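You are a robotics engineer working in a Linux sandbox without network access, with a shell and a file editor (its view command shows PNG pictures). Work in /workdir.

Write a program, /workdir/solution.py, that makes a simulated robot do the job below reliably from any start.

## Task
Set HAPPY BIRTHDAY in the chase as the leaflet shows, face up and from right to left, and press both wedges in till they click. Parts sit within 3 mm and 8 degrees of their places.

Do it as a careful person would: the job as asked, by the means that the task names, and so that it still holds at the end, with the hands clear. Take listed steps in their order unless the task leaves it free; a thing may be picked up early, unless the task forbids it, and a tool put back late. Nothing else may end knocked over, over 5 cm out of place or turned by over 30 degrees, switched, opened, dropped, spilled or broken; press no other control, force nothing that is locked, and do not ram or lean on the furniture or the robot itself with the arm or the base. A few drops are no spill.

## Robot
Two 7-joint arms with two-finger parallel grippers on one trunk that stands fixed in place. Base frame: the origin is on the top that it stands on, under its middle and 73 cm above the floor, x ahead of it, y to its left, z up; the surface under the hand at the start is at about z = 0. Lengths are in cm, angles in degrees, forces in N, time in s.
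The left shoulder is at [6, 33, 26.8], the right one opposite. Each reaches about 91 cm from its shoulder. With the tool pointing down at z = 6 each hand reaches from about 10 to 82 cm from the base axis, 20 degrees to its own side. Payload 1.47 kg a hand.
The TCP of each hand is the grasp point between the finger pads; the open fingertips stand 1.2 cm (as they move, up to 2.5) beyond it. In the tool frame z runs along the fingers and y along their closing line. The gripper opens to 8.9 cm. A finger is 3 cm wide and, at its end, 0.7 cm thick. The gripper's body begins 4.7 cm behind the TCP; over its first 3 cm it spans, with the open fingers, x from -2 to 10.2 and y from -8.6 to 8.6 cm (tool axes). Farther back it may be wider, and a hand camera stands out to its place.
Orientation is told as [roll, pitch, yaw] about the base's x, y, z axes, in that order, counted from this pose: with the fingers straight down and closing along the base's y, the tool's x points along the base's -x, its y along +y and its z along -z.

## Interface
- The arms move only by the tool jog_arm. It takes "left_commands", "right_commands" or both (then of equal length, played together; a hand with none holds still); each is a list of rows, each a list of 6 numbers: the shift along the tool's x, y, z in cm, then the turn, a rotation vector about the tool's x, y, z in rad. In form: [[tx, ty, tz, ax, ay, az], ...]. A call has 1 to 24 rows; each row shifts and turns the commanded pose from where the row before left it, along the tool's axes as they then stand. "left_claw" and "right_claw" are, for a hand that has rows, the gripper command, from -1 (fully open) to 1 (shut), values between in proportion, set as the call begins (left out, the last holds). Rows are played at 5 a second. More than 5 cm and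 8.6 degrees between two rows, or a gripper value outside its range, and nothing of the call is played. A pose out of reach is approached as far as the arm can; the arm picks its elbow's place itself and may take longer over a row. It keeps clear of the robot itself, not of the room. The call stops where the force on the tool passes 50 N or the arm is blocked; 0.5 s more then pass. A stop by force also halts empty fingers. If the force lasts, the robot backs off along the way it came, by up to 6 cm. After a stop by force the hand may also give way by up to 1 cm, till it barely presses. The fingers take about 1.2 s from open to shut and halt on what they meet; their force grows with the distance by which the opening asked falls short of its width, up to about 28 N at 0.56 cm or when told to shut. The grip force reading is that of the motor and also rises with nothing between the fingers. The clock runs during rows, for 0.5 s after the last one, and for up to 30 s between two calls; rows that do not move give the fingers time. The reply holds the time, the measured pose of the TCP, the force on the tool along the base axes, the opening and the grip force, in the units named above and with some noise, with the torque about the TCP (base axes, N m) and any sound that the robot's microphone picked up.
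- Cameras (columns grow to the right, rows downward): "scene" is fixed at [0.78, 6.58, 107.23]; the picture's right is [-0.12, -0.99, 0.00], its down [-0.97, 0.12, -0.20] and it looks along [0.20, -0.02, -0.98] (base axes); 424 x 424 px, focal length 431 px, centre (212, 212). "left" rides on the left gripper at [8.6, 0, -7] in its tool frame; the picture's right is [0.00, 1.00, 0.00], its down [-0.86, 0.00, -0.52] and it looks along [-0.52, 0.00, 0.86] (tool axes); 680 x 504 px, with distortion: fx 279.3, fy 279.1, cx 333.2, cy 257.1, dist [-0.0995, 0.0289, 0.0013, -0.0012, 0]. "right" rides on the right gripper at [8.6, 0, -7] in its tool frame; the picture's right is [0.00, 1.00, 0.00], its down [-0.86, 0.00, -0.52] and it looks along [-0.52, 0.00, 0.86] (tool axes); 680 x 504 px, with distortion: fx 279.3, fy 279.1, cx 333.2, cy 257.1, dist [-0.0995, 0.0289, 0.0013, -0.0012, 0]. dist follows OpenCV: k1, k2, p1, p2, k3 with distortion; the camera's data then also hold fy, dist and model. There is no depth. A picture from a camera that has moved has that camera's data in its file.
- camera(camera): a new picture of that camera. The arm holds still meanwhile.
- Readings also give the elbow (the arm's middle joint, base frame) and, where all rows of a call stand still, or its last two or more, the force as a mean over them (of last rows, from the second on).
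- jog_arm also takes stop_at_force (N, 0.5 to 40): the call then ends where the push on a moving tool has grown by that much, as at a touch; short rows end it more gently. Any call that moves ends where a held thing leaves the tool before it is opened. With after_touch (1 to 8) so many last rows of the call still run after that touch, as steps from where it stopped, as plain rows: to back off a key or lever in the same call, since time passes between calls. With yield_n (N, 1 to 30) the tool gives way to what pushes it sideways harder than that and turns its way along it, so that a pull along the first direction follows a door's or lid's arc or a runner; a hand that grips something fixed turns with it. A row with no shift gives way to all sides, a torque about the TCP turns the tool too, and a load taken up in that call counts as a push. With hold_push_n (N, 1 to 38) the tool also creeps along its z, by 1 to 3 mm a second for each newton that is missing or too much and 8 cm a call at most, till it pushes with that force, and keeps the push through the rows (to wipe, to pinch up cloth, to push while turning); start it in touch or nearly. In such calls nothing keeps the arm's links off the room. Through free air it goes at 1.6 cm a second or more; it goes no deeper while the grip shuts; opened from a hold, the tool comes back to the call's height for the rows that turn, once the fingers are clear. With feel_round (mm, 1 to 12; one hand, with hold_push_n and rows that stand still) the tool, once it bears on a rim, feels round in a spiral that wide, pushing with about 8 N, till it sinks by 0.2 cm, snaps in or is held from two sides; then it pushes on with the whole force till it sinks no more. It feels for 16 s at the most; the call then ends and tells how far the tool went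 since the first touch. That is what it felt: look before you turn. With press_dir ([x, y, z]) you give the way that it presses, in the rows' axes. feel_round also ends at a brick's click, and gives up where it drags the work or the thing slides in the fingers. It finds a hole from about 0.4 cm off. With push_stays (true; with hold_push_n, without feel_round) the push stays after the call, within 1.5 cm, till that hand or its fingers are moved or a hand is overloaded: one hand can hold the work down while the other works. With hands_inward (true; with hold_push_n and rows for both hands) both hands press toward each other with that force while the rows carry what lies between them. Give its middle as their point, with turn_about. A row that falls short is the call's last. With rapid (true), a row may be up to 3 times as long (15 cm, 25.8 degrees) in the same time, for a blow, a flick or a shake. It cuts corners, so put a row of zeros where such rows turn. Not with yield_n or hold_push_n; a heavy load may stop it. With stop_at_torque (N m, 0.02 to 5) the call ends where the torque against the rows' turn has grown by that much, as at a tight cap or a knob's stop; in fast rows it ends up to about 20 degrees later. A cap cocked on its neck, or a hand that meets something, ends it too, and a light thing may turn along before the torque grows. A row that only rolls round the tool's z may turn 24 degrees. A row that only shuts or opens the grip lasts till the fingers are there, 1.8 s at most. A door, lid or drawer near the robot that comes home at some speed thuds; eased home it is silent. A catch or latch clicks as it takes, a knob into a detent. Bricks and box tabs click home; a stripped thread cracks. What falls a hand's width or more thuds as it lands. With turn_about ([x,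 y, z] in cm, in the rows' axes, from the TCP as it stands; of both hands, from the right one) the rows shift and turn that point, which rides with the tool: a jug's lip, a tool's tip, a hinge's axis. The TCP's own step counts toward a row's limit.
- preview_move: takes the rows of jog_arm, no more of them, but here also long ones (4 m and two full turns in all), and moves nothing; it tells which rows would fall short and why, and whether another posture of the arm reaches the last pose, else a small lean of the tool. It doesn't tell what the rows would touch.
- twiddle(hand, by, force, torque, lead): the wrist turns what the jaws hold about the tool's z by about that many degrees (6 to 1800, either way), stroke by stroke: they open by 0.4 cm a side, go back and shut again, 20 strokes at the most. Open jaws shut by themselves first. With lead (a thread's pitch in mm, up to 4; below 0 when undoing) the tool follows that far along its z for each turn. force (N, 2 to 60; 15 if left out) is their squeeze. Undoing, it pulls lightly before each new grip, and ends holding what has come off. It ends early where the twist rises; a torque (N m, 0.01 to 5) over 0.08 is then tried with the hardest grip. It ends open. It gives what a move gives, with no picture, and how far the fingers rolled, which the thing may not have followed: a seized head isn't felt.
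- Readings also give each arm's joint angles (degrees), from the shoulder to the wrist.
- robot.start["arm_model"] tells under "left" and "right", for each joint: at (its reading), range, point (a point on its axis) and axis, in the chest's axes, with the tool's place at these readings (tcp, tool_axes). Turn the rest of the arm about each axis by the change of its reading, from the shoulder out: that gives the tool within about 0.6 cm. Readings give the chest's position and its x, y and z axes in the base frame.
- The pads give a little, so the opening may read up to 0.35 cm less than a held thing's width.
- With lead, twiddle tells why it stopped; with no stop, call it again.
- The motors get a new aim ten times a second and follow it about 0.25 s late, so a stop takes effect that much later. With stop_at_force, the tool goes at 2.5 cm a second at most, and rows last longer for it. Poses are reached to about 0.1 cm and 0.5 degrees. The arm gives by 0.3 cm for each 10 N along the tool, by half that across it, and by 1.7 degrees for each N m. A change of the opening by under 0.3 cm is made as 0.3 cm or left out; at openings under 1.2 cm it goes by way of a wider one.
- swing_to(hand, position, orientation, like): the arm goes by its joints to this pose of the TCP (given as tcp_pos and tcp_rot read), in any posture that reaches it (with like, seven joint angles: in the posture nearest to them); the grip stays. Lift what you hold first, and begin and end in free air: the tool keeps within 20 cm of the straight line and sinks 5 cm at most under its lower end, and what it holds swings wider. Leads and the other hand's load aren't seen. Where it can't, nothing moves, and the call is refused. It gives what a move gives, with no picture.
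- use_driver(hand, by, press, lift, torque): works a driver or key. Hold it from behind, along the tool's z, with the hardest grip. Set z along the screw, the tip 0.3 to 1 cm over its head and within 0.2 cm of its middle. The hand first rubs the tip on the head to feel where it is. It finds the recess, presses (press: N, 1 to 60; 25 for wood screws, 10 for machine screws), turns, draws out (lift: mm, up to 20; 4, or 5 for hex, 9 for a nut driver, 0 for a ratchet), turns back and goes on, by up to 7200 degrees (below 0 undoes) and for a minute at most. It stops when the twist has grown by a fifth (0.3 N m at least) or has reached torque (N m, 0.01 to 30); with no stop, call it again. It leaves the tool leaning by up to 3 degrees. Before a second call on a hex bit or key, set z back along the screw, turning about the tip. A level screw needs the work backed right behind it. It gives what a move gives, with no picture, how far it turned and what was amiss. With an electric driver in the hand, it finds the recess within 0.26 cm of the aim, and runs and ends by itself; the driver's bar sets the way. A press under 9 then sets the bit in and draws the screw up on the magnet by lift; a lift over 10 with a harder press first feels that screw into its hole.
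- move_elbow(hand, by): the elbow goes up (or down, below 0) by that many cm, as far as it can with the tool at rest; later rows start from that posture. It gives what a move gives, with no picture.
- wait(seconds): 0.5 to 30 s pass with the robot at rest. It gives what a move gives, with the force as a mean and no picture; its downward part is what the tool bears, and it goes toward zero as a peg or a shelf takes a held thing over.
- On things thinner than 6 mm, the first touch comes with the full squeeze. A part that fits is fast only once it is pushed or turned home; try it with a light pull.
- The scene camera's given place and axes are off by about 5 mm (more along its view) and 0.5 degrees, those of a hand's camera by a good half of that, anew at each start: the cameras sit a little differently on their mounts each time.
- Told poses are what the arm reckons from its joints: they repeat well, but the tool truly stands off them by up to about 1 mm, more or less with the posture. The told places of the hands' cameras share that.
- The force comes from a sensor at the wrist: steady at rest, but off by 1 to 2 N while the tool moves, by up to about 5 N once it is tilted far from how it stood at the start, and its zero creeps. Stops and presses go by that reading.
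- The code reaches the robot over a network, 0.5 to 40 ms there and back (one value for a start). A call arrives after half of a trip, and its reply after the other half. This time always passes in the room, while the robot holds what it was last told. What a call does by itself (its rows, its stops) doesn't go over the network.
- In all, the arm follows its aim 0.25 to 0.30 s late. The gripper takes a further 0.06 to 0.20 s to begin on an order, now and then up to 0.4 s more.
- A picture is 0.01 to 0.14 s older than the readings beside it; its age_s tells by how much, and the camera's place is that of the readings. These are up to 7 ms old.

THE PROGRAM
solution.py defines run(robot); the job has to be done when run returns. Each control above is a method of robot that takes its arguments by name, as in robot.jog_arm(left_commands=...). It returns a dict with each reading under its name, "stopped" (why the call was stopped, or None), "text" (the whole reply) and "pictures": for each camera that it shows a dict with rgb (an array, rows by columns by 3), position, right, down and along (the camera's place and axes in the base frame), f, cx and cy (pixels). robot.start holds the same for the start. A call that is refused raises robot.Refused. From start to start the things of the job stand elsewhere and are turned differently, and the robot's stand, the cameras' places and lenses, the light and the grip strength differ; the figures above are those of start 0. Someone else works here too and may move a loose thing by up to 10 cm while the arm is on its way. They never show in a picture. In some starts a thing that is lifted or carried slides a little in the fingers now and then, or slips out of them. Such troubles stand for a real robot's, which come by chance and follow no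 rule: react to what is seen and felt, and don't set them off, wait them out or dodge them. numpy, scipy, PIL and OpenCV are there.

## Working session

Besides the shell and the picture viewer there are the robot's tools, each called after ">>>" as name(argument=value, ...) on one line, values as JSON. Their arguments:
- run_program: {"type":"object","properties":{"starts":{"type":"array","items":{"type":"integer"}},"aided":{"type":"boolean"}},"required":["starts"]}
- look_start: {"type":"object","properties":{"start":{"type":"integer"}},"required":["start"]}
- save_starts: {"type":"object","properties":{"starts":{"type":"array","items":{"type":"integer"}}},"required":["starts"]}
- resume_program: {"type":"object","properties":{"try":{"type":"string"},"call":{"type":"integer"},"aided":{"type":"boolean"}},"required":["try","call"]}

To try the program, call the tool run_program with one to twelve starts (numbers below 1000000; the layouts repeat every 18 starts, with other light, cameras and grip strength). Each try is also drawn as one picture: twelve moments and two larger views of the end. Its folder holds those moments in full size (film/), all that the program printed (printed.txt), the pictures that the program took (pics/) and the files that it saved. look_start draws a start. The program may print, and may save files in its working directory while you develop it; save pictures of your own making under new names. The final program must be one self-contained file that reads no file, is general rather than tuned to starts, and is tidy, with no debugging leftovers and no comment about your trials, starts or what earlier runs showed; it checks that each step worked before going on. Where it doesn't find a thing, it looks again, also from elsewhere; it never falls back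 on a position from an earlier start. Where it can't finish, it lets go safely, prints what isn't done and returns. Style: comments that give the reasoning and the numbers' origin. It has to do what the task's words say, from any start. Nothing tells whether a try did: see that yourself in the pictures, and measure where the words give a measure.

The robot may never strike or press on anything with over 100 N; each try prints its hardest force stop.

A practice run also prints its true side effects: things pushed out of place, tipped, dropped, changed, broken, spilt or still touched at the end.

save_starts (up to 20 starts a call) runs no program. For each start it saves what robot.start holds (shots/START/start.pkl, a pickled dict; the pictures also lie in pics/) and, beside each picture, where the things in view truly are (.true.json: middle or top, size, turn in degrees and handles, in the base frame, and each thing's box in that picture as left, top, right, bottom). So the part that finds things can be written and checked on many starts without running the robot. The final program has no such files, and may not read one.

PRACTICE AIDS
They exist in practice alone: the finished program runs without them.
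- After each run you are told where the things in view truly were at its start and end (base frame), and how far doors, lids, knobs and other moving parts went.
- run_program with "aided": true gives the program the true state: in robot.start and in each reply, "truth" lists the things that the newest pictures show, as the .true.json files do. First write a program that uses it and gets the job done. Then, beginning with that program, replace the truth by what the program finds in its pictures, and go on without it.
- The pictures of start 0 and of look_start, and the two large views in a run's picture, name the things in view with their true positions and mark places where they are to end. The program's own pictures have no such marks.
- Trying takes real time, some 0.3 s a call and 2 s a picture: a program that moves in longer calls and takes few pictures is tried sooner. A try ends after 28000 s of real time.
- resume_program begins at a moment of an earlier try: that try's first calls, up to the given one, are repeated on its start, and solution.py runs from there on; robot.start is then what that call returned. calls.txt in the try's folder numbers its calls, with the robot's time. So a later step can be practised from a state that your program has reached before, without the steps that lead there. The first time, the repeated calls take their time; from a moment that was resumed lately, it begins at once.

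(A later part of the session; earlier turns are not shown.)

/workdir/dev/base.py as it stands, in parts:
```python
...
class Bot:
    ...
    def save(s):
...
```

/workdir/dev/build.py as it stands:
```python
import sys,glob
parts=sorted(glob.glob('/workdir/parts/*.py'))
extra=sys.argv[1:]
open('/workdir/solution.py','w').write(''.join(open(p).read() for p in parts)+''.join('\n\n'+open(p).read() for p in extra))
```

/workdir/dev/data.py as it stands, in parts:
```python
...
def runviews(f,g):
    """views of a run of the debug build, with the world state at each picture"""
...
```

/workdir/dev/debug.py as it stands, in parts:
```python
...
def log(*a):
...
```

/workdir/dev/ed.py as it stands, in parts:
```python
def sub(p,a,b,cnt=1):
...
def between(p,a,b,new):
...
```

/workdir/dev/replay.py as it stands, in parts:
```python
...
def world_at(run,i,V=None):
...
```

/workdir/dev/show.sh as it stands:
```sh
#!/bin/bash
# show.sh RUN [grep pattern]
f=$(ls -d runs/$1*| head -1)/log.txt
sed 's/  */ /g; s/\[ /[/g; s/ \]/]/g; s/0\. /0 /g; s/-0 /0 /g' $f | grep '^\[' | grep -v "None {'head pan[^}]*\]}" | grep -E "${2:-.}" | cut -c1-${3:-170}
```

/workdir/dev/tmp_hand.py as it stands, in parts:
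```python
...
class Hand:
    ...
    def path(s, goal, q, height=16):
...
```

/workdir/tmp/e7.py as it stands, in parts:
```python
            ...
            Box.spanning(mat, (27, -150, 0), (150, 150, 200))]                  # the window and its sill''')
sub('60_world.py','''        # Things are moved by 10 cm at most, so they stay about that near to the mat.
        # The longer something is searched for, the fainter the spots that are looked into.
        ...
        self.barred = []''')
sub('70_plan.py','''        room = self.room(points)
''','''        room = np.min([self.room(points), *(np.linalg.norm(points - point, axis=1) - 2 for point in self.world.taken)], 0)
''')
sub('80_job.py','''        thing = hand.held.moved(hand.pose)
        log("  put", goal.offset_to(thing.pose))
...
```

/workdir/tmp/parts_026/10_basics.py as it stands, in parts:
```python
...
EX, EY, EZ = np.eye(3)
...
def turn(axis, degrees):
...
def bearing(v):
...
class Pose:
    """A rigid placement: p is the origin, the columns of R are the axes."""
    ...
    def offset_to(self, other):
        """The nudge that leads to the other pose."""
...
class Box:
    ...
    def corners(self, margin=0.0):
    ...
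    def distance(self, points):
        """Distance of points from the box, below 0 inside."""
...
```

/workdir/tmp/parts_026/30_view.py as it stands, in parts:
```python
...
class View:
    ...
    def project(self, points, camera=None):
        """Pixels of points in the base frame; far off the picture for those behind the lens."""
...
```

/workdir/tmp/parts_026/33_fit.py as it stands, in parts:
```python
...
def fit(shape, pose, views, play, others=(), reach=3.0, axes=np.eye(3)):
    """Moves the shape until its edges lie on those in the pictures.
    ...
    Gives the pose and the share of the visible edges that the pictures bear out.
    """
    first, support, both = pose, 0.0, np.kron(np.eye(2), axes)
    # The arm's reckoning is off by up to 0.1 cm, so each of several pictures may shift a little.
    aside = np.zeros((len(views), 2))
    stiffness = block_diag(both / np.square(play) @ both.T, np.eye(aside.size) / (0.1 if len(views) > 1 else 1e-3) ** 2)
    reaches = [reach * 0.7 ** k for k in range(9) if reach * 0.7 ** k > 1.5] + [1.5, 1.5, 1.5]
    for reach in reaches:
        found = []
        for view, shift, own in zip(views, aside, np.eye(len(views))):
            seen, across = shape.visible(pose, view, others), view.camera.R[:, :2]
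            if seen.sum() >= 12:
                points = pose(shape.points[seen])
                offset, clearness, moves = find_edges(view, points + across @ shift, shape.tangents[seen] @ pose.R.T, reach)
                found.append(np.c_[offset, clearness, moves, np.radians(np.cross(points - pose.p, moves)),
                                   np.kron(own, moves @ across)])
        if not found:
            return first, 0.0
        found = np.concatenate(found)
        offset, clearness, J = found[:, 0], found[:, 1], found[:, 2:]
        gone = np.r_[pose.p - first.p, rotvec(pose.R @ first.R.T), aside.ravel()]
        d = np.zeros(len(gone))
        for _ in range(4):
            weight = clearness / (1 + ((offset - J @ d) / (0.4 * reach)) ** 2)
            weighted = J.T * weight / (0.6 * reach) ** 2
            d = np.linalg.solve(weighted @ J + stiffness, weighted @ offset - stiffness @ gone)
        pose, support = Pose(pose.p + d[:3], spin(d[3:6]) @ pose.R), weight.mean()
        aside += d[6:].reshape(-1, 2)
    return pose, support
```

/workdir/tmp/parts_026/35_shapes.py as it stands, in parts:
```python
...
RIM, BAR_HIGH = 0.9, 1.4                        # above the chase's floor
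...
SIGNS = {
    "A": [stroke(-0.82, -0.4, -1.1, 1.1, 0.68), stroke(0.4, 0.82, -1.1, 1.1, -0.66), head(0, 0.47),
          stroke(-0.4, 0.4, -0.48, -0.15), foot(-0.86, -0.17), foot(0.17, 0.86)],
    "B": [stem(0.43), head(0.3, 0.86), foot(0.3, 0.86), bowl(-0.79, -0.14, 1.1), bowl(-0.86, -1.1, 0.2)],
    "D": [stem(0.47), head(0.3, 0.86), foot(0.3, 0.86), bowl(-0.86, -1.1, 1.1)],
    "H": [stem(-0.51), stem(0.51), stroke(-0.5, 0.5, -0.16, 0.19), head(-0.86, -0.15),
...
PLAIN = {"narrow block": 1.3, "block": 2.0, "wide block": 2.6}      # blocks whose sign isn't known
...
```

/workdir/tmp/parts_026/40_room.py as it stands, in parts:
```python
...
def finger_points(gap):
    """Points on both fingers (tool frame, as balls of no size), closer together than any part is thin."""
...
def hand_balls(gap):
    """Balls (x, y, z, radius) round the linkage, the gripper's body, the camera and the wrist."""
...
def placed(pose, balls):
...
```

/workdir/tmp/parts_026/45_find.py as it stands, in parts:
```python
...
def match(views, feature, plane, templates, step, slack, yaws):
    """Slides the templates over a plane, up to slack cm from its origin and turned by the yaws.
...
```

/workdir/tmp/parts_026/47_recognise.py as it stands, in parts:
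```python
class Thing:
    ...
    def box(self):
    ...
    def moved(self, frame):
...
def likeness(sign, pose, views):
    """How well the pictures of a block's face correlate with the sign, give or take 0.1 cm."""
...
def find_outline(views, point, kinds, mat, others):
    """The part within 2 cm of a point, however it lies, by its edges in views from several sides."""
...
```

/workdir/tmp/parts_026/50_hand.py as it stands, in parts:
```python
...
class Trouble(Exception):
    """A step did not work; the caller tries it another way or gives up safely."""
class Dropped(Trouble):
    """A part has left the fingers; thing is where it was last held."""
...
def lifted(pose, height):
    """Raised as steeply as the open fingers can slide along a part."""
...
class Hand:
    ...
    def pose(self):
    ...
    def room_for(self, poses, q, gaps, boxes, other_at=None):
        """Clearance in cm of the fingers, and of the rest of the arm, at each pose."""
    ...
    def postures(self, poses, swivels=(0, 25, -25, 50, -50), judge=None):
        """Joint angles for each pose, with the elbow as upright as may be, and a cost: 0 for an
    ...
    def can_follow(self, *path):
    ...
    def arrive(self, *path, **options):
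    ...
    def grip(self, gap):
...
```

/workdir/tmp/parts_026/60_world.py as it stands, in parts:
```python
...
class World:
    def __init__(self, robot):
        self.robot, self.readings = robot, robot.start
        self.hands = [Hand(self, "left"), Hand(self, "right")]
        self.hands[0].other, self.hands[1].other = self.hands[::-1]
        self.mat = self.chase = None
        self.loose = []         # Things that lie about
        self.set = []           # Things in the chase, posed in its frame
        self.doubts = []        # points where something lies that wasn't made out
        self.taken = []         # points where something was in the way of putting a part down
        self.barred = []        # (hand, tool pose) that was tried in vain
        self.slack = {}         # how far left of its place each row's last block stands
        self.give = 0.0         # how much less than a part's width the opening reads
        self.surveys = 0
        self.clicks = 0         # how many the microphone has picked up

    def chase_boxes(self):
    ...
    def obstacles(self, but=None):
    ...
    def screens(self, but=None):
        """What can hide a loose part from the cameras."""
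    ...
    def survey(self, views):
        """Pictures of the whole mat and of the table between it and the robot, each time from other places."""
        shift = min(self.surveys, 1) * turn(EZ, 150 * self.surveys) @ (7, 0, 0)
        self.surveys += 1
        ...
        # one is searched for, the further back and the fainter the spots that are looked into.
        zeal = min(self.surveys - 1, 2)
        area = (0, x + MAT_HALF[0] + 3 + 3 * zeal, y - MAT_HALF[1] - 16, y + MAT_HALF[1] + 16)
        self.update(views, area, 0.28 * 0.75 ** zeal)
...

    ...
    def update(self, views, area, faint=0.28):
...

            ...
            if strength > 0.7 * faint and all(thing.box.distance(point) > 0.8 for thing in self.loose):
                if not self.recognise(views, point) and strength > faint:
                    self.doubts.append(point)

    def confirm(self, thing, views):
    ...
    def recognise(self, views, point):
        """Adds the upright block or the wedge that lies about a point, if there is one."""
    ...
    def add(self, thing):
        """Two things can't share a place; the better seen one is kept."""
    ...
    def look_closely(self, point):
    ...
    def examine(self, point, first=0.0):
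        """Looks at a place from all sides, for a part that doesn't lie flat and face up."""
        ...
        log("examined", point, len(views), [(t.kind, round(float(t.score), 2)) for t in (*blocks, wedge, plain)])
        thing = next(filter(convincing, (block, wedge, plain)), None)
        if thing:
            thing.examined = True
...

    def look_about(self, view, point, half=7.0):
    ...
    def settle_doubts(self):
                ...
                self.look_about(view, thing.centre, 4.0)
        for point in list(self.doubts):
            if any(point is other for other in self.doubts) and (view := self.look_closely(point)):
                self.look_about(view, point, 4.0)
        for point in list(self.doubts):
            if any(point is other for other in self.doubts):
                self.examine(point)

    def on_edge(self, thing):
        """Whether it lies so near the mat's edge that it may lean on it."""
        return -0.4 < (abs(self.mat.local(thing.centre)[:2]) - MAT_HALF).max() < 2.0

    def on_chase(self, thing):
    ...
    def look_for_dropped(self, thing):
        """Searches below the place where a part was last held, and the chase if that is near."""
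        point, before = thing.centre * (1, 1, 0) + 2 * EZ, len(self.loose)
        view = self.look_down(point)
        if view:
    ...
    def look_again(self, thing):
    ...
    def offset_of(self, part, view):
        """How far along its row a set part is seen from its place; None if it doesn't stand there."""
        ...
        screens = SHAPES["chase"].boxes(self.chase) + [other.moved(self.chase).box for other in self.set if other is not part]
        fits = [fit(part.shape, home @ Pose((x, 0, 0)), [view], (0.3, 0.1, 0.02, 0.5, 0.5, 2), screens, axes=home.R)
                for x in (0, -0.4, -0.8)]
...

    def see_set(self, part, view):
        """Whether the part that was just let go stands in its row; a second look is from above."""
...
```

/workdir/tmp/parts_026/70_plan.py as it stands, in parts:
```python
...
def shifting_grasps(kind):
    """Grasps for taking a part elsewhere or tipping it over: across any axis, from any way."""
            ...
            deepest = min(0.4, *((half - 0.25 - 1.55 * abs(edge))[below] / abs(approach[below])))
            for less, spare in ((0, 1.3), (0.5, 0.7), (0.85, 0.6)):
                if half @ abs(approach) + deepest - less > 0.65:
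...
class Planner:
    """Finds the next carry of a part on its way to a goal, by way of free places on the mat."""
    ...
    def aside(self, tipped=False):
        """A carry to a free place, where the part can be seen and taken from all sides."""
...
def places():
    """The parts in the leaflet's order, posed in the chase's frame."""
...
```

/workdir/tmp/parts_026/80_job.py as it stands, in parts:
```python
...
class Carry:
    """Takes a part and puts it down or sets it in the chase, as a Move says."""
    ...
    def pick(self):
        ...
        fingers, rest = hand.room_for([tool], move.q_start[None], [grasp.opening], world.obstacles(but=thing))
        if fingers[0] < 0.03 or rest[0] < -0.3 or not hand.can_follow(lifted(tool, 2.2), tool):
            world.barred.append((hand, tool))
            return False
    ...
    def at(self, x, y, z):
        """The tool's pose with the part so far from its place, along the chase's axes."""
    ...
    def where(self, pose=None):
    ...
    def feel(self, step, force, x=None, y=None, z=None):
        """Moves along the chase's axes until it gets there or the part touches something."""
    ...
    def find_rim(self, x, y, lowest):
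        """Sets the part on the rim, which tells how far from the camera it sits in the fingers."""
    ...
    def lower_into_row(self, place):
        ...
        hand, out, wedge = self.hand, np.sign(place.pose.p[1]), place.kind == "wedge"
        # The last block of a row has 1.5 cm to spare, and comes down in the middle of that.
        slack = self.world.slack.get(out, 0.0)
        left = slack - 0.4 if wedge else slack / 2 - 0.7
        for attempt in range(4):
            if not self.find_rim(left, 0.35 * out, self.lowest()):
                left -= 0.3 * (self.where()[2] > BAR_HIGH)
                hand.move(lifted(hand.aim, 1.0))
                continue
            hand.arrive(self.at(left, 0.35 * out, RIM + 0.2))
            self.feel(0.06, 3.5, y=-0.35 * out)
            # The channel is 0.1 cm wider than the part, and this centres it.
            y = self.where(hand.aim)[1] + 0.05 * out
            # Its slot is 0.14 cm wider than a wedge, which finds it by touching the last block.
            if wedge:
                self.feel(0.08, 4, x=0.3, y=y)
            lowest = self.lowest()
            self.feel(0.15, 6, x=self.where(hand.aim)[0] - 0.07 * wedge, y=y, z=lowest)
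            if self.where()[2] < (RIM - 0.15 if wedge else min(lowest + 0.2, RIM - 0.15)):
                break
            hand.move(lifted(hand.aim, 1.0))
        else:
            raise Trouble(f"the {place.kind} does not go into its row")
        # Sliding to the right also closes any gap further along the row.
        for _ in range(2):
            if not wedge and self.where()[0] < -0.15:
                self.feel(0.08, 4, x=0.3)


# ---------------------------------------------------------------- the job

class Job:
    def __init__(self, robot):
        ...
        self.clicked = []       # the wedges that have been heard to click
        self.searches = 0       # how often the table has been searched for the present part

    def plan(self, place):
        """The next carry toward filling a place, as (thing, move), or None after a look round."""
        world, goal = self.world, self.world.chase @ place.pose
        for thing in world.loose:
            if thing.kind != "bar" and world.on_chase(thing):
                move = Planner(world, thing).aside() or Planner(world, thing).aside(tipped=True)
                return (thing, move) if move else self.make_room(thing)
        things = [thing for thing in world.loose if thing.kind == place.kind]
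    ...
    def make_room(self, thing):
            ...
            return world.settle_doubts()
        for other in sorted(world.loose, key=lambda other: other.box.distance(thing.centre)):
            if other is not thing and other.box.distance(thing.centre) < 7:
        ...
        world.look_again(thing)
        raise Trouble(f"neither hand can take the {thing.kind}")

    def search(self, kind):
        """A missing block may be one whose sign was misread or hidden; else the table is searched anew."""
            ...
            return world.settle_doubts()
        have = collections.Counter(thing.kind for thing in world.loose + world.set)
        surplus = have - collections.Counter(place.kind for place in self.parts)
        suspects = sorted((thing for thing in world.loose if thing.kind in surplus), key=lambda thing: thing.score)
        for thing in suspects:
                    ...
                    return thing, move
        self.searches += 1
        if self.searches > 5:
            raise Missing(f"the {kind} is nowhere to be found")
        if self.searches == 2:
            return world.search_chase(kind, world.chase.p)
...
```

View /workdir/tmp/a.png

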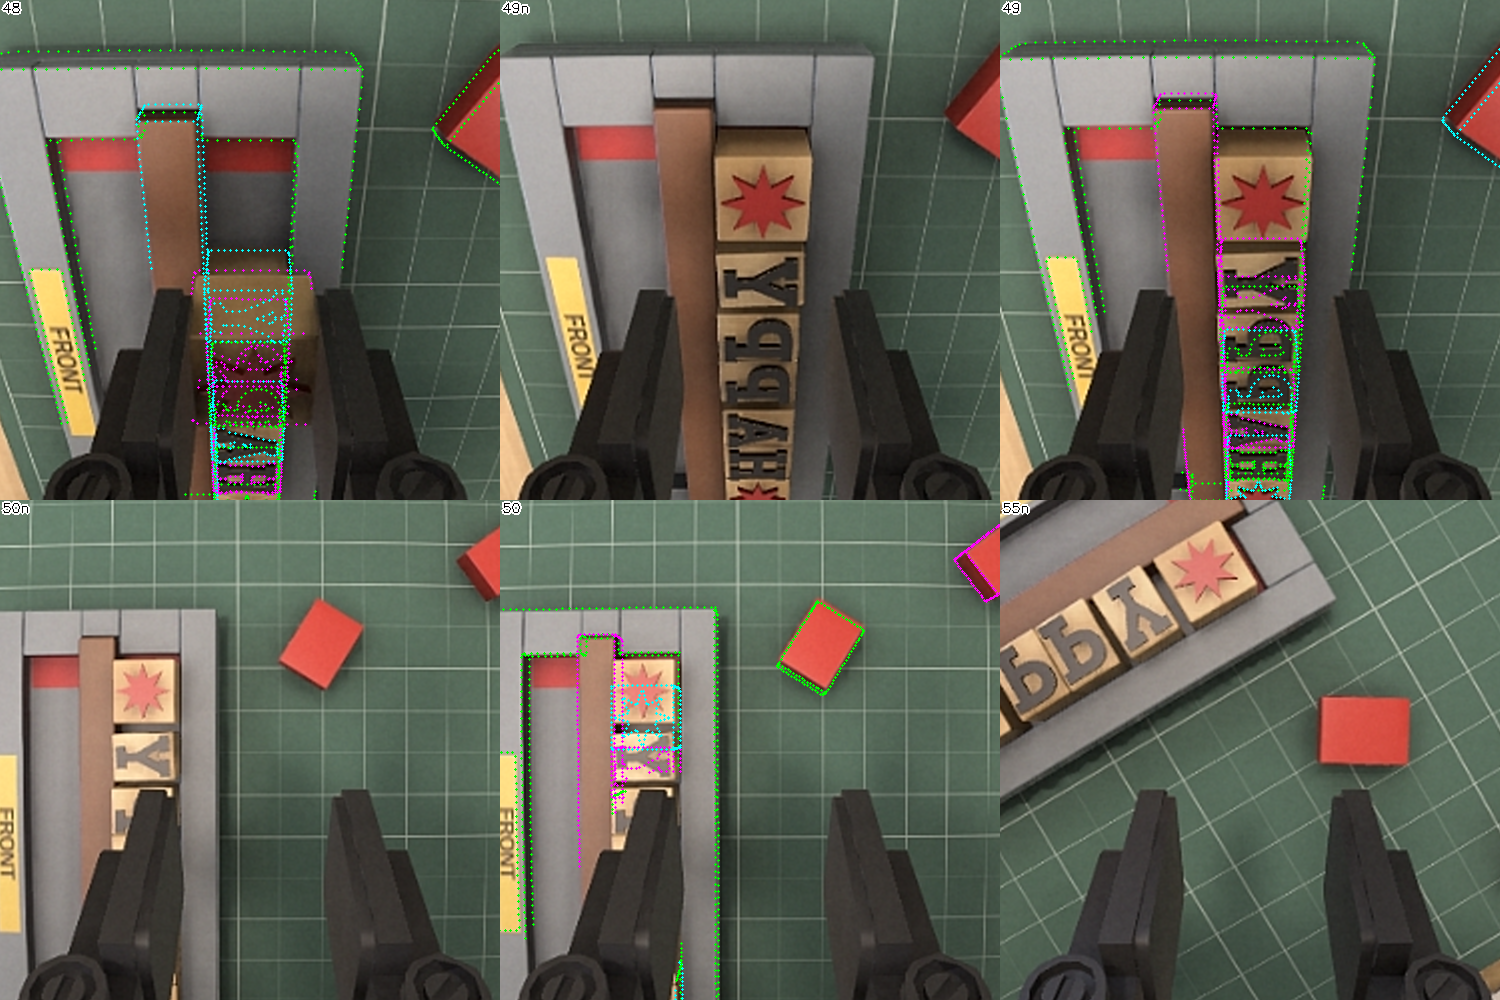

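```bash
cd /workdir && sed -n '380,390p' runs/027_start42/calls.txt | cut -c1-260; python3 dev/pv.py 027_start42 82fn 82f 93fn 94fn
```

```text
380 590.4 s jog_arm
381 591.6 s swing_to
382 591.6 s camera
383 600.8 s swing_to
384 602.0 s jog_arm
385 602.0 s camera
386 607.5 s swing_to
387 608.4 s swing_to
388 608.5 s camera
389 610.8 s swing_to
390 610.8 s camera
```

View /workdir/tmp/a.png

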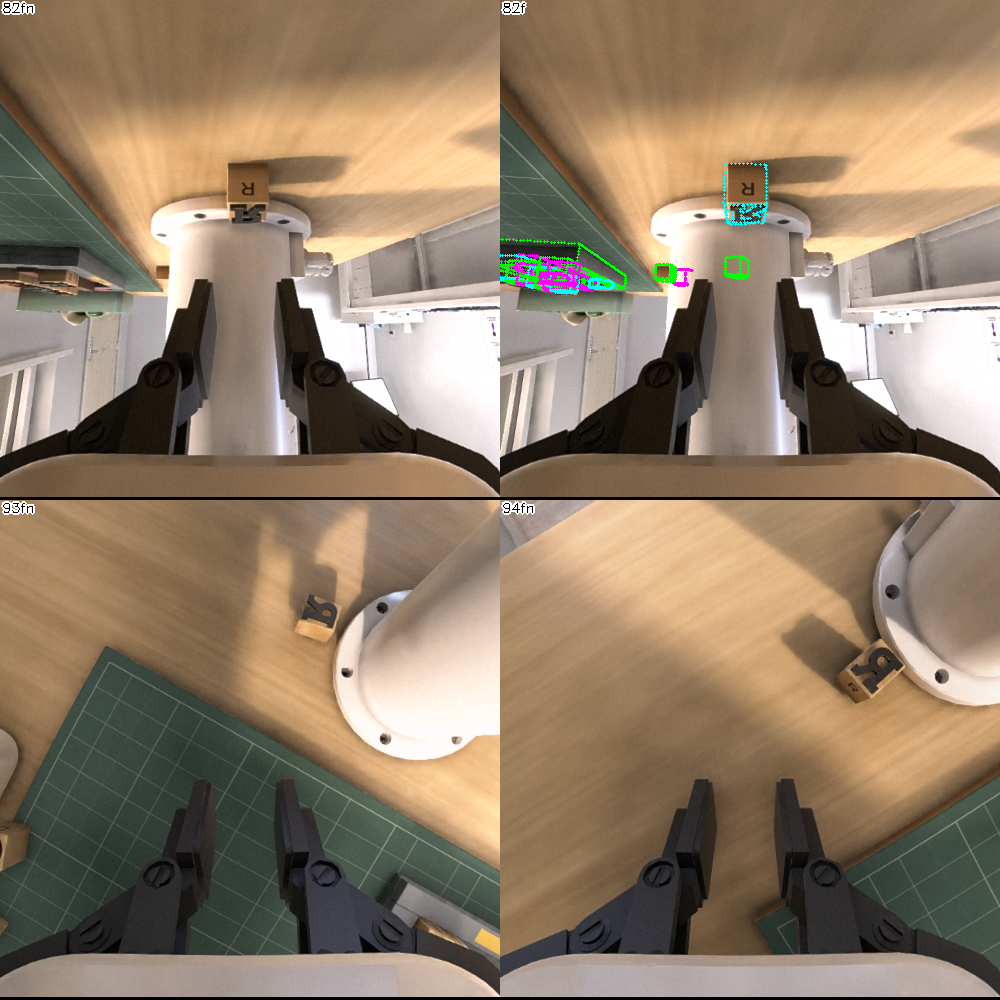

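```bash
cd /workdir && cat > dev/t_near.py <<'E'
import sys; sys.path.insert(0,'/workdir/dev')
from replay import *
run='027_start42'; V=runviews(run,G); w,_=world_at(run,97,V)
R=[t for t in w.loose if t.kind=='R'] or [t for t in world_at(run,96,V)[0].loose if t.kind=='R']
w,_=world_at(run,96,V); t=[t for t in w.loose if t.kind=='R'][0]; w.doubts=[]
print(t.centre,bearing(t.pose.R[:,0]),[h.chain.shoulder for h in w.hands])
boxes=w.obstacles(but=t)
for h in w.hands:
  for g in shifting_grasps('R'):
    tool=t.pose@g.tool; tilt=np.degrees(np.arccos(-tool.R[2,2]))
    if tilt>72 or abs(tool.R[2,1])>.6: continue
    q,c=h.postures([tool])
    if not np.isfinite(c[0]): continue
    f,r=h.room_for([tool],q,[g.opening],boxes)
    def col(b):
        b=placed(tool,b); off=b[:,:3]-w.hands[1].chain.shoulder; off[:,2]=np.maximum(off[:,2],0); return (np.linalg.norm(off,axis=1)-b[:,3]).min()
    if r[0]>-1.5 and f[0]>.1: print(h.name,'tilt',round(tilt),'lean',round(np.degrees(np.arcsin(tool.R[2,0]))),'cost',g.cost,c.round(1),'f',f.round(2),'rest',r.round(2),'col fingers',round(col(finger_points(g.opening)),2),'hand',round(col(hand_balls(g.opening)),2),q[0].round())
v=V[93]; a=np.radians(np.arange(0,360,5)); im=v.rgb.clip(0,255).astype(np.uint8).copy(); im=cv2.resize(im,None,fx=3,fy=3,interpolation=cv2.INTER_CUBIC)
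for r,z,c in ((6.3,1,(0,255,0)),(6.3,0,(255,0,0)),(4.5,10,(0,0,255))):
    for p in v.project(w.hands[1].chain.shoulder*(1,1,0)+np.c_[r*np.cos(a),r*np.sin(a),0*a+z]): cv2.circle(im,tuple(((p+.5)*3).astype(int)),1,c,-1)
from PIL import Image; Image.fromarray(im[200:900,1100:2000]).save('/workdir/tmp/a.png')
E
python3 dev/t_near.py
```

```text
[  6.55 -41.41   1.07] 12.457779083056993 [array([ 5.97, 32.99, 26.81]), array([  5.99, -33.01,  26.81])]
```

View /workdir/tmp/a.png

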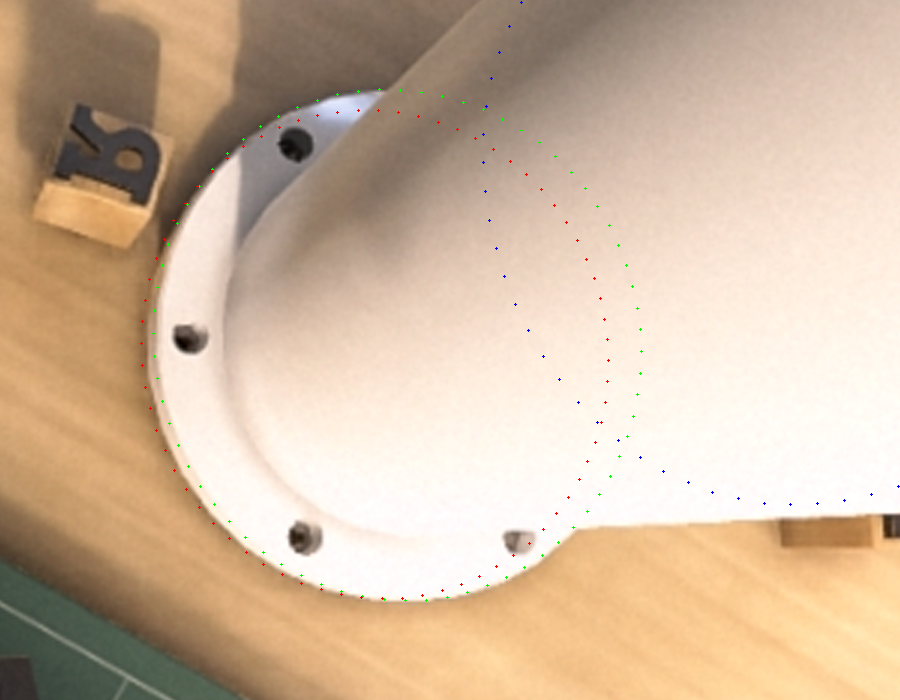

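```bash
cd /workdir && sed -i 's/^boxes=w.obstacles(but=t)/print([(u.kind,u.centre.round(1)) for u in w.loose]); w.loose=[u for u in w.loose if u.kind not in PLAIN]; boxes=w.obstacles(but=t)/' dev/t_near.py && python3 dev/t_near.py | cut -c1-400; dev/show.sh 027_start42 'examined' 200 | head -12
```

```text
[  6.55 -41.41   1.07] 12.457779083056993 [array([ 5.97, 32.99, 26.81]), array([  5.99, -33.01,  26.81])]
[('wedge', array([25.4,  1.9,  1.6])), ('H', array([ 38.8, -51.8,   2. ])), ('Y', array([ 9.9, -9.4,  1.1])), ('D', array([ 31.9, -53. ,   2. ])), ('T', array([  3.3, -20.5,   1.1])), ('wedge', array([31.5, -3.5,  1.6])), ('A', array([ 12.6, -12.4,   1. ])), ('narrow block', array([  4.8, -42.5,   1. ])), ('narrow block', array([  1.2, -39.1,   1.2])), ('R', array([  6.5, -41.4,   1.1]))]
right tilt 35 lean -35 cost 0 [0.6] f [0.52] rest [0.3] col fingers 7.3 hand 9.86 [-81. -15.   0. 172.  -2.  58.  -2.]
right tilt 35 lean -35 cost 1.5 [0.6] f [0.89] rest [0.55] col fingers 7.55 hand 10.08 [-81. -16.   0. 171.  -2.  59.  -2.]
right tilt 45 lean -45 cost 0 [0.] f [0.27] rest [0.17] col fingers 7.53 hand 10.5 [-80.  -1.   0. 163.  -2.  63.  -1.]
right tilt 45 lean -45 cost 1.5 [0.] f [0.59] rest [0.52] col fingers 7.84 hand 10.78 [-80.  -1.   0. 163.  -2.  64.  -1.]
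right tilt 55 lean 55 cost 0 [1.7] f [0.27] rest [1.1] col fingers 8.1 hand 10.28 [-26.  18. -50. 154.  11.  71. 167.]
[59 p24 100s] examined [9.6 -43.3 1.1] 3 [('I', 0.54), ('I', 0.17), ('wedge', 0.0), ('narrow block', 0.33)]
[66 p27 112s] examined [6.6 -46.3 1.1] 3 [('I', 0.28), ('I', 0.0), ('wedge', 0.0), ('narrow block', 0.13)]
[82 p32 137s] examined [11.2 -12.3 1.1] 5 [('A', 0.69), ('A', 0.32), ('wedge', 0.0), ('block', 0.64)]
[292 p65 457s] examined [43.36 19.92 1.97] 5 [('B', 0.78), ('B', 0.78), ('B', 0.78), ('wedge', 0.0), ('block', 0.69)]
[375 p79 581s] examined [2.5 -41.67 1.1] 2 [('A', 0.33), ('A', 0.32), ('wedge', 0.0), ('wide block', 0.32)]
[382 p82 592s] examined [8.3 -44.07 1.1] 3 [('R', 0.69), ('R', 0.25), ('wedge', 0.0), ('narrow block', 0.47)]
[392 p86 614s] examined [3.4 -41.02 1.1] 2 [('P', 0.4), ('P', 0.42), ('wedge', 0.0), ('narrow block', 0.45)]
[399 p89 629s] examined [2.6 -43.42 1.1] 3 [('I', 0.0), ('A', 0.33), ('wedge', 0.0), ('narrow block', 0.33)]
[405 p92 642s] examined [1.8 -48.22 1.1] 3 [('I', 0.0), ('star', 0.16), ('wedge', 0.0), ('narrow block', 0.05)]
[407 p93 646s] examined [-0.8 -41.02 1.1] 1 [('A', 0.47), ('I', 0.0), ('wedge', 0.0), ('narrow block', 0.44)]
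[414 p96 658s] examined [6.54 -41.36 1.07] 3 [('R', 0.72), ('R', 0.72), ('R', 0.72), ('wedge', 0.0), ('block', 0.52)]
[422 p99 672s] examined [6.55 -41.41 1.07] 3 [('R', 0.72), ('R', 0.72), ('R', 0.72), ('wedge', 0.0), ('block', 0.53)]
```

```bash
cd /workdir && cat > dev/t_plain.py <<'E'
import sys,re,glob; sys.path.insert(0,'/workdir/dev')
from replay import *
for run in sys.argv[1:]:
    ev=[]
    for l in open(f'/workdir/runs/{run}/log.txt'):
        m=re.match(r'\[\d+ p(\d+) \d+s\] examined \[(.*?)\] (\d) (.*)',l)
        if m: ev.append((int(m[1]),np.array(m[2].split(),float),int(m[3]),eval(m[4])))
    V=None; last=[]
    for p,pt,n,res in ev:
        if any(np.linalg.norm(pt-o)<.7 for o in last) or res[-1][1]<0.3 or res[-2][1]>.36: continue
        last.append(pt); V=V or runviews(run,G); w,_=world_at(run,p-1,V); views=[V[p-1]]+V[p-n:p-1]
        w.loose=[t for t in w.loose if np.linalg.norm((t.centre-pt)[:2])>=1.2]
        sc=w.screens(); t=find_outline(views,pt,list(PLAIN),w.mat,sc)
        per=[fit(t.shape,t.pose,[v],(.1,.1,.1,.1,.1,.1),sc,reach=1.5)[1] for v in views]
        print(run[-7:],p,pt.round(0),t.kind,round(t.score,2),np.round(per,2),'sign',max(res[:-2],key=lambda r:r[1]),'gap',round(min([b.distance(t.box.corners()).min() for b in sc]),1),flush=True)
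E
(timeout 560 python3 dev/t_plain.py 027_start42 027_start31 027_start35 027_start34 027_start40 > tmp/o1 2>&1 &) ; timeout 560 python3 dev/t_plain.py 026_start27 026_start29 026_start32 026_start21 025_start25 > tmp/o2 2>&1; sleep 20; cat tmp/o1 tmp/o2 | cut -c1-150
```

```text
start42 24 [ 10. -43.   1.] narrow block 0.33 [0.2  0.28 0.47] sign ('I', 0.54) gap -0.0
start42 32 [ 11. -12.   1.] block 0.65 [0.54 0.77 0.8  0.62 0.59] sign ('A', 0.69) gap 1.3
start42 65 [43. 20.  2.] block 0.69 [0.39 0.66 0.66 0.79 0.51] sign ('B', 0.78) gap 1.8
start42 79 [  2. -42.   1.] narrow block 0.31 [0.28 0.37] sign ('A', 0.33) gap 0.5
start42 82 [  8. -44.   1.] narrow block 0.46 [0.38 0.33 0.51] sign ('R', 0.69) gap -0.0
start42 86 [  3. -41.   1.] block 0.31 [0.23 0.38] sign ('P', 0.42) gap 0.3
start42 89 [  3. -43.   1.] block 0.32 [0.34 0.41 0.15] sign ('A', 0.33) gap 0.1
start42 93 [ -1. -41.   1.] narrow block 0.44 [0.44] sign ('A', 0.47) gap 1.9
start42 96 [  7. -41.   1.] block 0.52 [0.72 0.51 0.56] sign ('R', 0.72) gap 0.1
start31 23 [ 16. -21.   1.] block 0.52 [0.42 0.67 0.55 0.6  0.59] sign ('A', 0.77) gap 5.4
start31 58 [20. 16.  1.] block 0.52 [0.58 0.37 0.56 0.73 0.53] sign ('Y', 0.8) gap 6.1
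start35 22 [18. 33.  1.] block 0.63 [0.42 0.84 0.61 0.55] sign ('I', 0.38) gap 5.8
start35 26 [ 8. -2.  1.] wide block 0.3 [0.33 0.33 0.23 0.36] sign ('A', 0.44) gap -0.1
start35 82 [40. -2.  2.] block 0.66 [0.67 0.76 0.29 0.37 0.48] sign ('A', 0.45) gap 5.6
start27 42 [19. -2.  1.] block 0.59 [0.66 0.52 0.59 0.64 0.69] sign ('A', 0.83) gap 3.2
start27 62 [ 34. -28.   2.] wide block 0.72 [0.73 0.75 0.7  0.74 0.84] sign ('star', 0.66) gap 4.2
start32 23 [ 18. -33.   1.] block 0.58 [0.5  0.56 0.53 0.67] sign ('R', 0.77) gap 8.2
start32 50 [19. 24.  1.] wide block 0.56 [0.6  0.7  0.45 0.59] sign ('star', 0.79) gap 10.4
start21 21 [19. -1.  1.] narrow block 0.41 [0.47 0.26 0.42 0.49] sign ('R', 0.73) gap -0.0
start21 76 [21. 29.  2.] block 0.61 [0.71 0.69 0.63 0.5 ] sign ('Y', 0.82) gap 14.3
```

```bash
cd /workdir && python3 - <<'E'
import sys; sys.path.insert(0,'dev')
from ed import *
W='60_world.py'; J='80_job.py'
sub(W,'''        self.taken = []         # points where''','''        self.cleared = []       # doubts that have been looked into since the last survey
        self.taken = []         # points where''')
sub(W,'''        self.surveys = 0
''','''        self.surveys = 0
        self.zeal = 0           # how often the table has been searched for the present part
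''')
sub(W,'''        zeal = min(self.surveys - 1, 2)
''','''        zeal, self.cleared = min(self.zeal, 2), []
''')
sub(W,'''                if not self.recognise(views, point) and strength > faint:
                    self.doubts.append(point)
''','''                # The hand's shadow would raise the same doubt each time it looks from the same place.
                new = all(np.linalg.norm(point - old) > 1.2 for old in self.cleared)
                if not self.recognise(views, point) and strength > faint and new:
                    self.doubts.append(point)
''')
sub(W,'''        thing = next(filter(convincing, (block, wedge, plain)), None)
''','''        # A bare outline is borne out by 0.5 to 0.7 on a block, but by up to 0.47 on a mere clutter
        # of edges. It is taken on less only after a long search.
        likely = (block, wedge, plain) if plain.score > 0.48 or self.zeal > 2 else (block, wedge)
        thing = next(filter(convincing, likely), None)
''')
between(W,'        for point in list(self.doubts):\n            if any(point is other for other in self.doubts) and (view','    def on_edge','''        for point in list(self.doubts):
            if any(point is other for other in self.doubts) and (view := self.look_closely(point)):
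                self.look_about(view, point, 4.0)
            if all(np.linalg.norm(point - other) > 1.2 for other in self.doubts):
                self.cleared.append(point)
        for point in list(self.doubts):
            if any(point is other for other in self.doubts):
                self.examine(point)
                self.cleared.append(point)

''')
sub(W,'''        point, before = thing.centre * (1, 1, 0) + 2 * EZ, len(self.loose)
''','''        point, before, self.cleared = thing.centre * (1, 1, 0) + 2 * EZ, len(self.loose), []
''')
between(W,'        fits = [fit(part.shape, home @ Pose((x, 0, 0))','    def see_set','''        found = []
        # A part that is let go can spring back along its row, and even take its neighbours along.
        for x in np.arange(0, -3.3, -0.4):
            pose, support = fit(part.shape, home @ Pose((x, 0, 0)), [view], (0.3, 0.1, 0.02, 0.5, 0.5, 2), screens, axes=home.R)
            off, sign = home.offset_to(pose), likeness(part.kind, pose, [view]) if part.kind in SIGNS else 1.0
            # Parts that stand well have a support of 0.55 and more, and their signs a likeness of 0.75.
            if support > 0.4 and sign > 0.55 and abs(off[1]) < 0.3 and abs(off[5]) < 7:
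                found.append((support + sign, off[0]))
            if part.kind not in SIGNS and x < -0.5:     # the bar and the wedges have no such room
                break
        log("  sits", part.kind, np.round(max(found, default=0), 2))
        return max(found)[1] if found else None

''')
sub('70_plan.py','((0, 1.3), (0.5, 0.7), (0.85, 0.6))','((0, 1.3), (0.5, 0.7), (1.0, 0.6))')
sub('70_plan.py','''            for less, spare in ((0, 1.3), (0.5, 0.7), (1.0, 0.6)):
                if half @ abs(approach) + deepest - less > 0.65:''','''            # The shallowest grasp can still draw a block out from beside the bar.
            for less, spare in ((0, 1.3), (0.5, 0.7), (1.0, 0.6)):
                if half @ abs(approach) + deepest - less > 0.45:''')
sub(J,'''        if fingers[0] < 0.03 or rest[0] < -0.3 or not hand.can_follow(lifted(tool, 2.2), tool):
''','''        if fingers[0] < 0.03 or rest[0] < -0.3:
            return False
        if not hand.can_follow(lifted(tool, 2.2), tool):
''')
between(J,'        # The last block of a row has 1.5','\n\n# ---------------------------------------------------------------- the job','''        # The last block of a row has 1.5 cm to spare, and comes down in the middle of that.
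        down = -0.4 if wedge else -0.7
        left = min(down, self.world.slack.get(out, 0.0) - 0.4)
        for _ in range(4):
            if not self.find_rim(left, 0.35 * out, self.lowest()):
                left -= 0.5 * (self.where()[2] > BAR_HIGH)
                hand.move(lifted(hand.aim, 1.0))
                continue
            hand.arrive(self.at(left, 0.35 * out, RIM + 0.2))
            self.feel(0.06, 3.5, y=-0.5 * out)
            # The channel is 0.1 cm wider than the part, and this centres it.
            y = self.where()[1] + 0.05 * out
            # Its slot is 0.14 cm wider than a wedge, which finds it by touching the last block.
            # Still above the rim, any part can push a row together that stands in its way.
            if wedge or left < down:
                self.feel(0.08, 4, x=0.3 if wedge else down, y=y)
            lowest = self.lowest()
            self.feel(0.15, 6, x=self.where(hand.aim)[0] - 0.07 * wedge, y=y, z=lowest)
            if self.where()[2] < (RIM - 0.15 if wedge else min(lowest + 0.2, RIM - 0.15)):
                break
            hand.move(lifted(hand.aim, 1.0))
        else:
            raise Trouble(f"the {place.kind} does not go into its row")
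        if not wedge:
            # Sliding to the right also closes any gap further along the row.
            for _ in range(2):
                if self.where()[0] < -0.15:
                    self.feel(0.08, 4, x=0.3)
            # A row that is let go under pressure may spring apart.
            hand.move(self.at(*self.where() - (0.06, 0, 0)))
''')
sub(J,'''        self.searches = 0       # how often the table has been searched for the present part
''','')
sub(J,'''        self.searches += 1
        if self.searches > 5:''','''        world.zeal += 1
        if world.zeal > 5:''')
sub(J,'if self.searches == 2:','if world.zeal == 2:')
sub(J,'        self.searches = 0\n','        self.world.zeal = 0\n')
sub(J,'''        world, goal = self.world, self.world.chase @ place.pose
''','''        world, goal = self.world, self.world.chase @ place.pose
        if not self.listed() - self.found():
            # With every part accounted for, a bare outline can't be one.
            world.loose = [thing for thing in world.loose if thing.kind not in PLAIN or world.on_chase(thing)]
''')
sub(J,'''    def plan(self, place):''','''    def listed(self):
        return collections.Counter(place.kind for place in self.parts)

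    def found(self):
        return collections.Counter(thing.kind for thing in self.world.loose + self.world.set)

    def plan(self, place):''')
sub(J,'''        have = collections.Counter(thing.kind for thing in world.loose + world.set)
        surplus = have - collections.Counter(place.kind for place in self.parts)
''','''        surplus = self.found() - self.listed()
''')
between(J,'        for other in sorted(world.loose, key=lambda other: other.box.distance(thing.centre)):','        raise Trouble(f"neither hand','''        near = [other for other in world.loose if other is not thing and other.box.distance(thing.centre) < 7]
        for other in sorted(near, key=lambda other: other.box.distance(thing.centre)):
            move = Planner(world, other).aside()
            if move:
                return other, move
        # A bare outline may be no block at all; if it is one, the fingers will feel it.
        world.loose = [other for other in world.loose if not (other in near and other.kind in PLAIN)]
        world.barred.clear()
        world.look_again(thing)
''')
E
python3 dev/build.py dev/debug.py
cat > dev/t_off.py <<'E'
import sys; sys.path.insert(0,'/workdir/dev')
from replay import *
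run='027_start40'; V=runviews(run,G); P=places()
for i,k in ((49,7),(50,7),(45,6),(42,5),(48,7),(44,6)):
    w,_=world_at(run,i,V); w.set=P[:k+1]; print(i,P[k].kind,w.offset_of(P[k],V[i]))
E
python3 dev/t_off.py
```

```text
  sits star [ 1.65 -1.24]
49 star -1.2390337904703972
  sits star [ 1.67 -1.11]
50 star -1.110270722815504
  sits Y [ 1.47 -0.07]
45 Y -0.07221558308137847
  sits P [1.6  0.01]
42 P 0.013030237720044304
  sits star 0
48 star None
  sits Y 0
44 Y None
```

```bash
cd /workdir && cat > dev/drop.py <<'E'
_sight = Carry.sight_in
def _sight_in(self, place):
    w, hand = self.world, self.hand
    if not hasattr(w, 'rng'):
        w.rng = np.random.default_rng(int(w.robot.start['pictures']['left']['rgb'].sum()) % 100000); w.phase = int(w.rng.integers(3)); w.had = set()
    k = len(w.set)
    if k not in w.had and (k % 3 == w.phase):
        w.had.add(k)
        shift = np.r_[w.rng.uniform(-2.5, 2.5, 2), w.rng.uniform(0, 1)]
        hand.move(Pose(hand.aim.p + shift, turn(EZ, w.rng.uniform(-20, 20)) @ hand.aim.R))
        lost = hand.held.moved(hand.pose); hand.held = None
        hand.grip(hand.gap + 1.5); hand.grip(0)
        raise Dropped(lost)
    return _sight(self, place)
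Carry.sight_in = _sight_in
E
python3 dev/build.py dev/debug.py dev/drop.py
```

```text
(no output)
```

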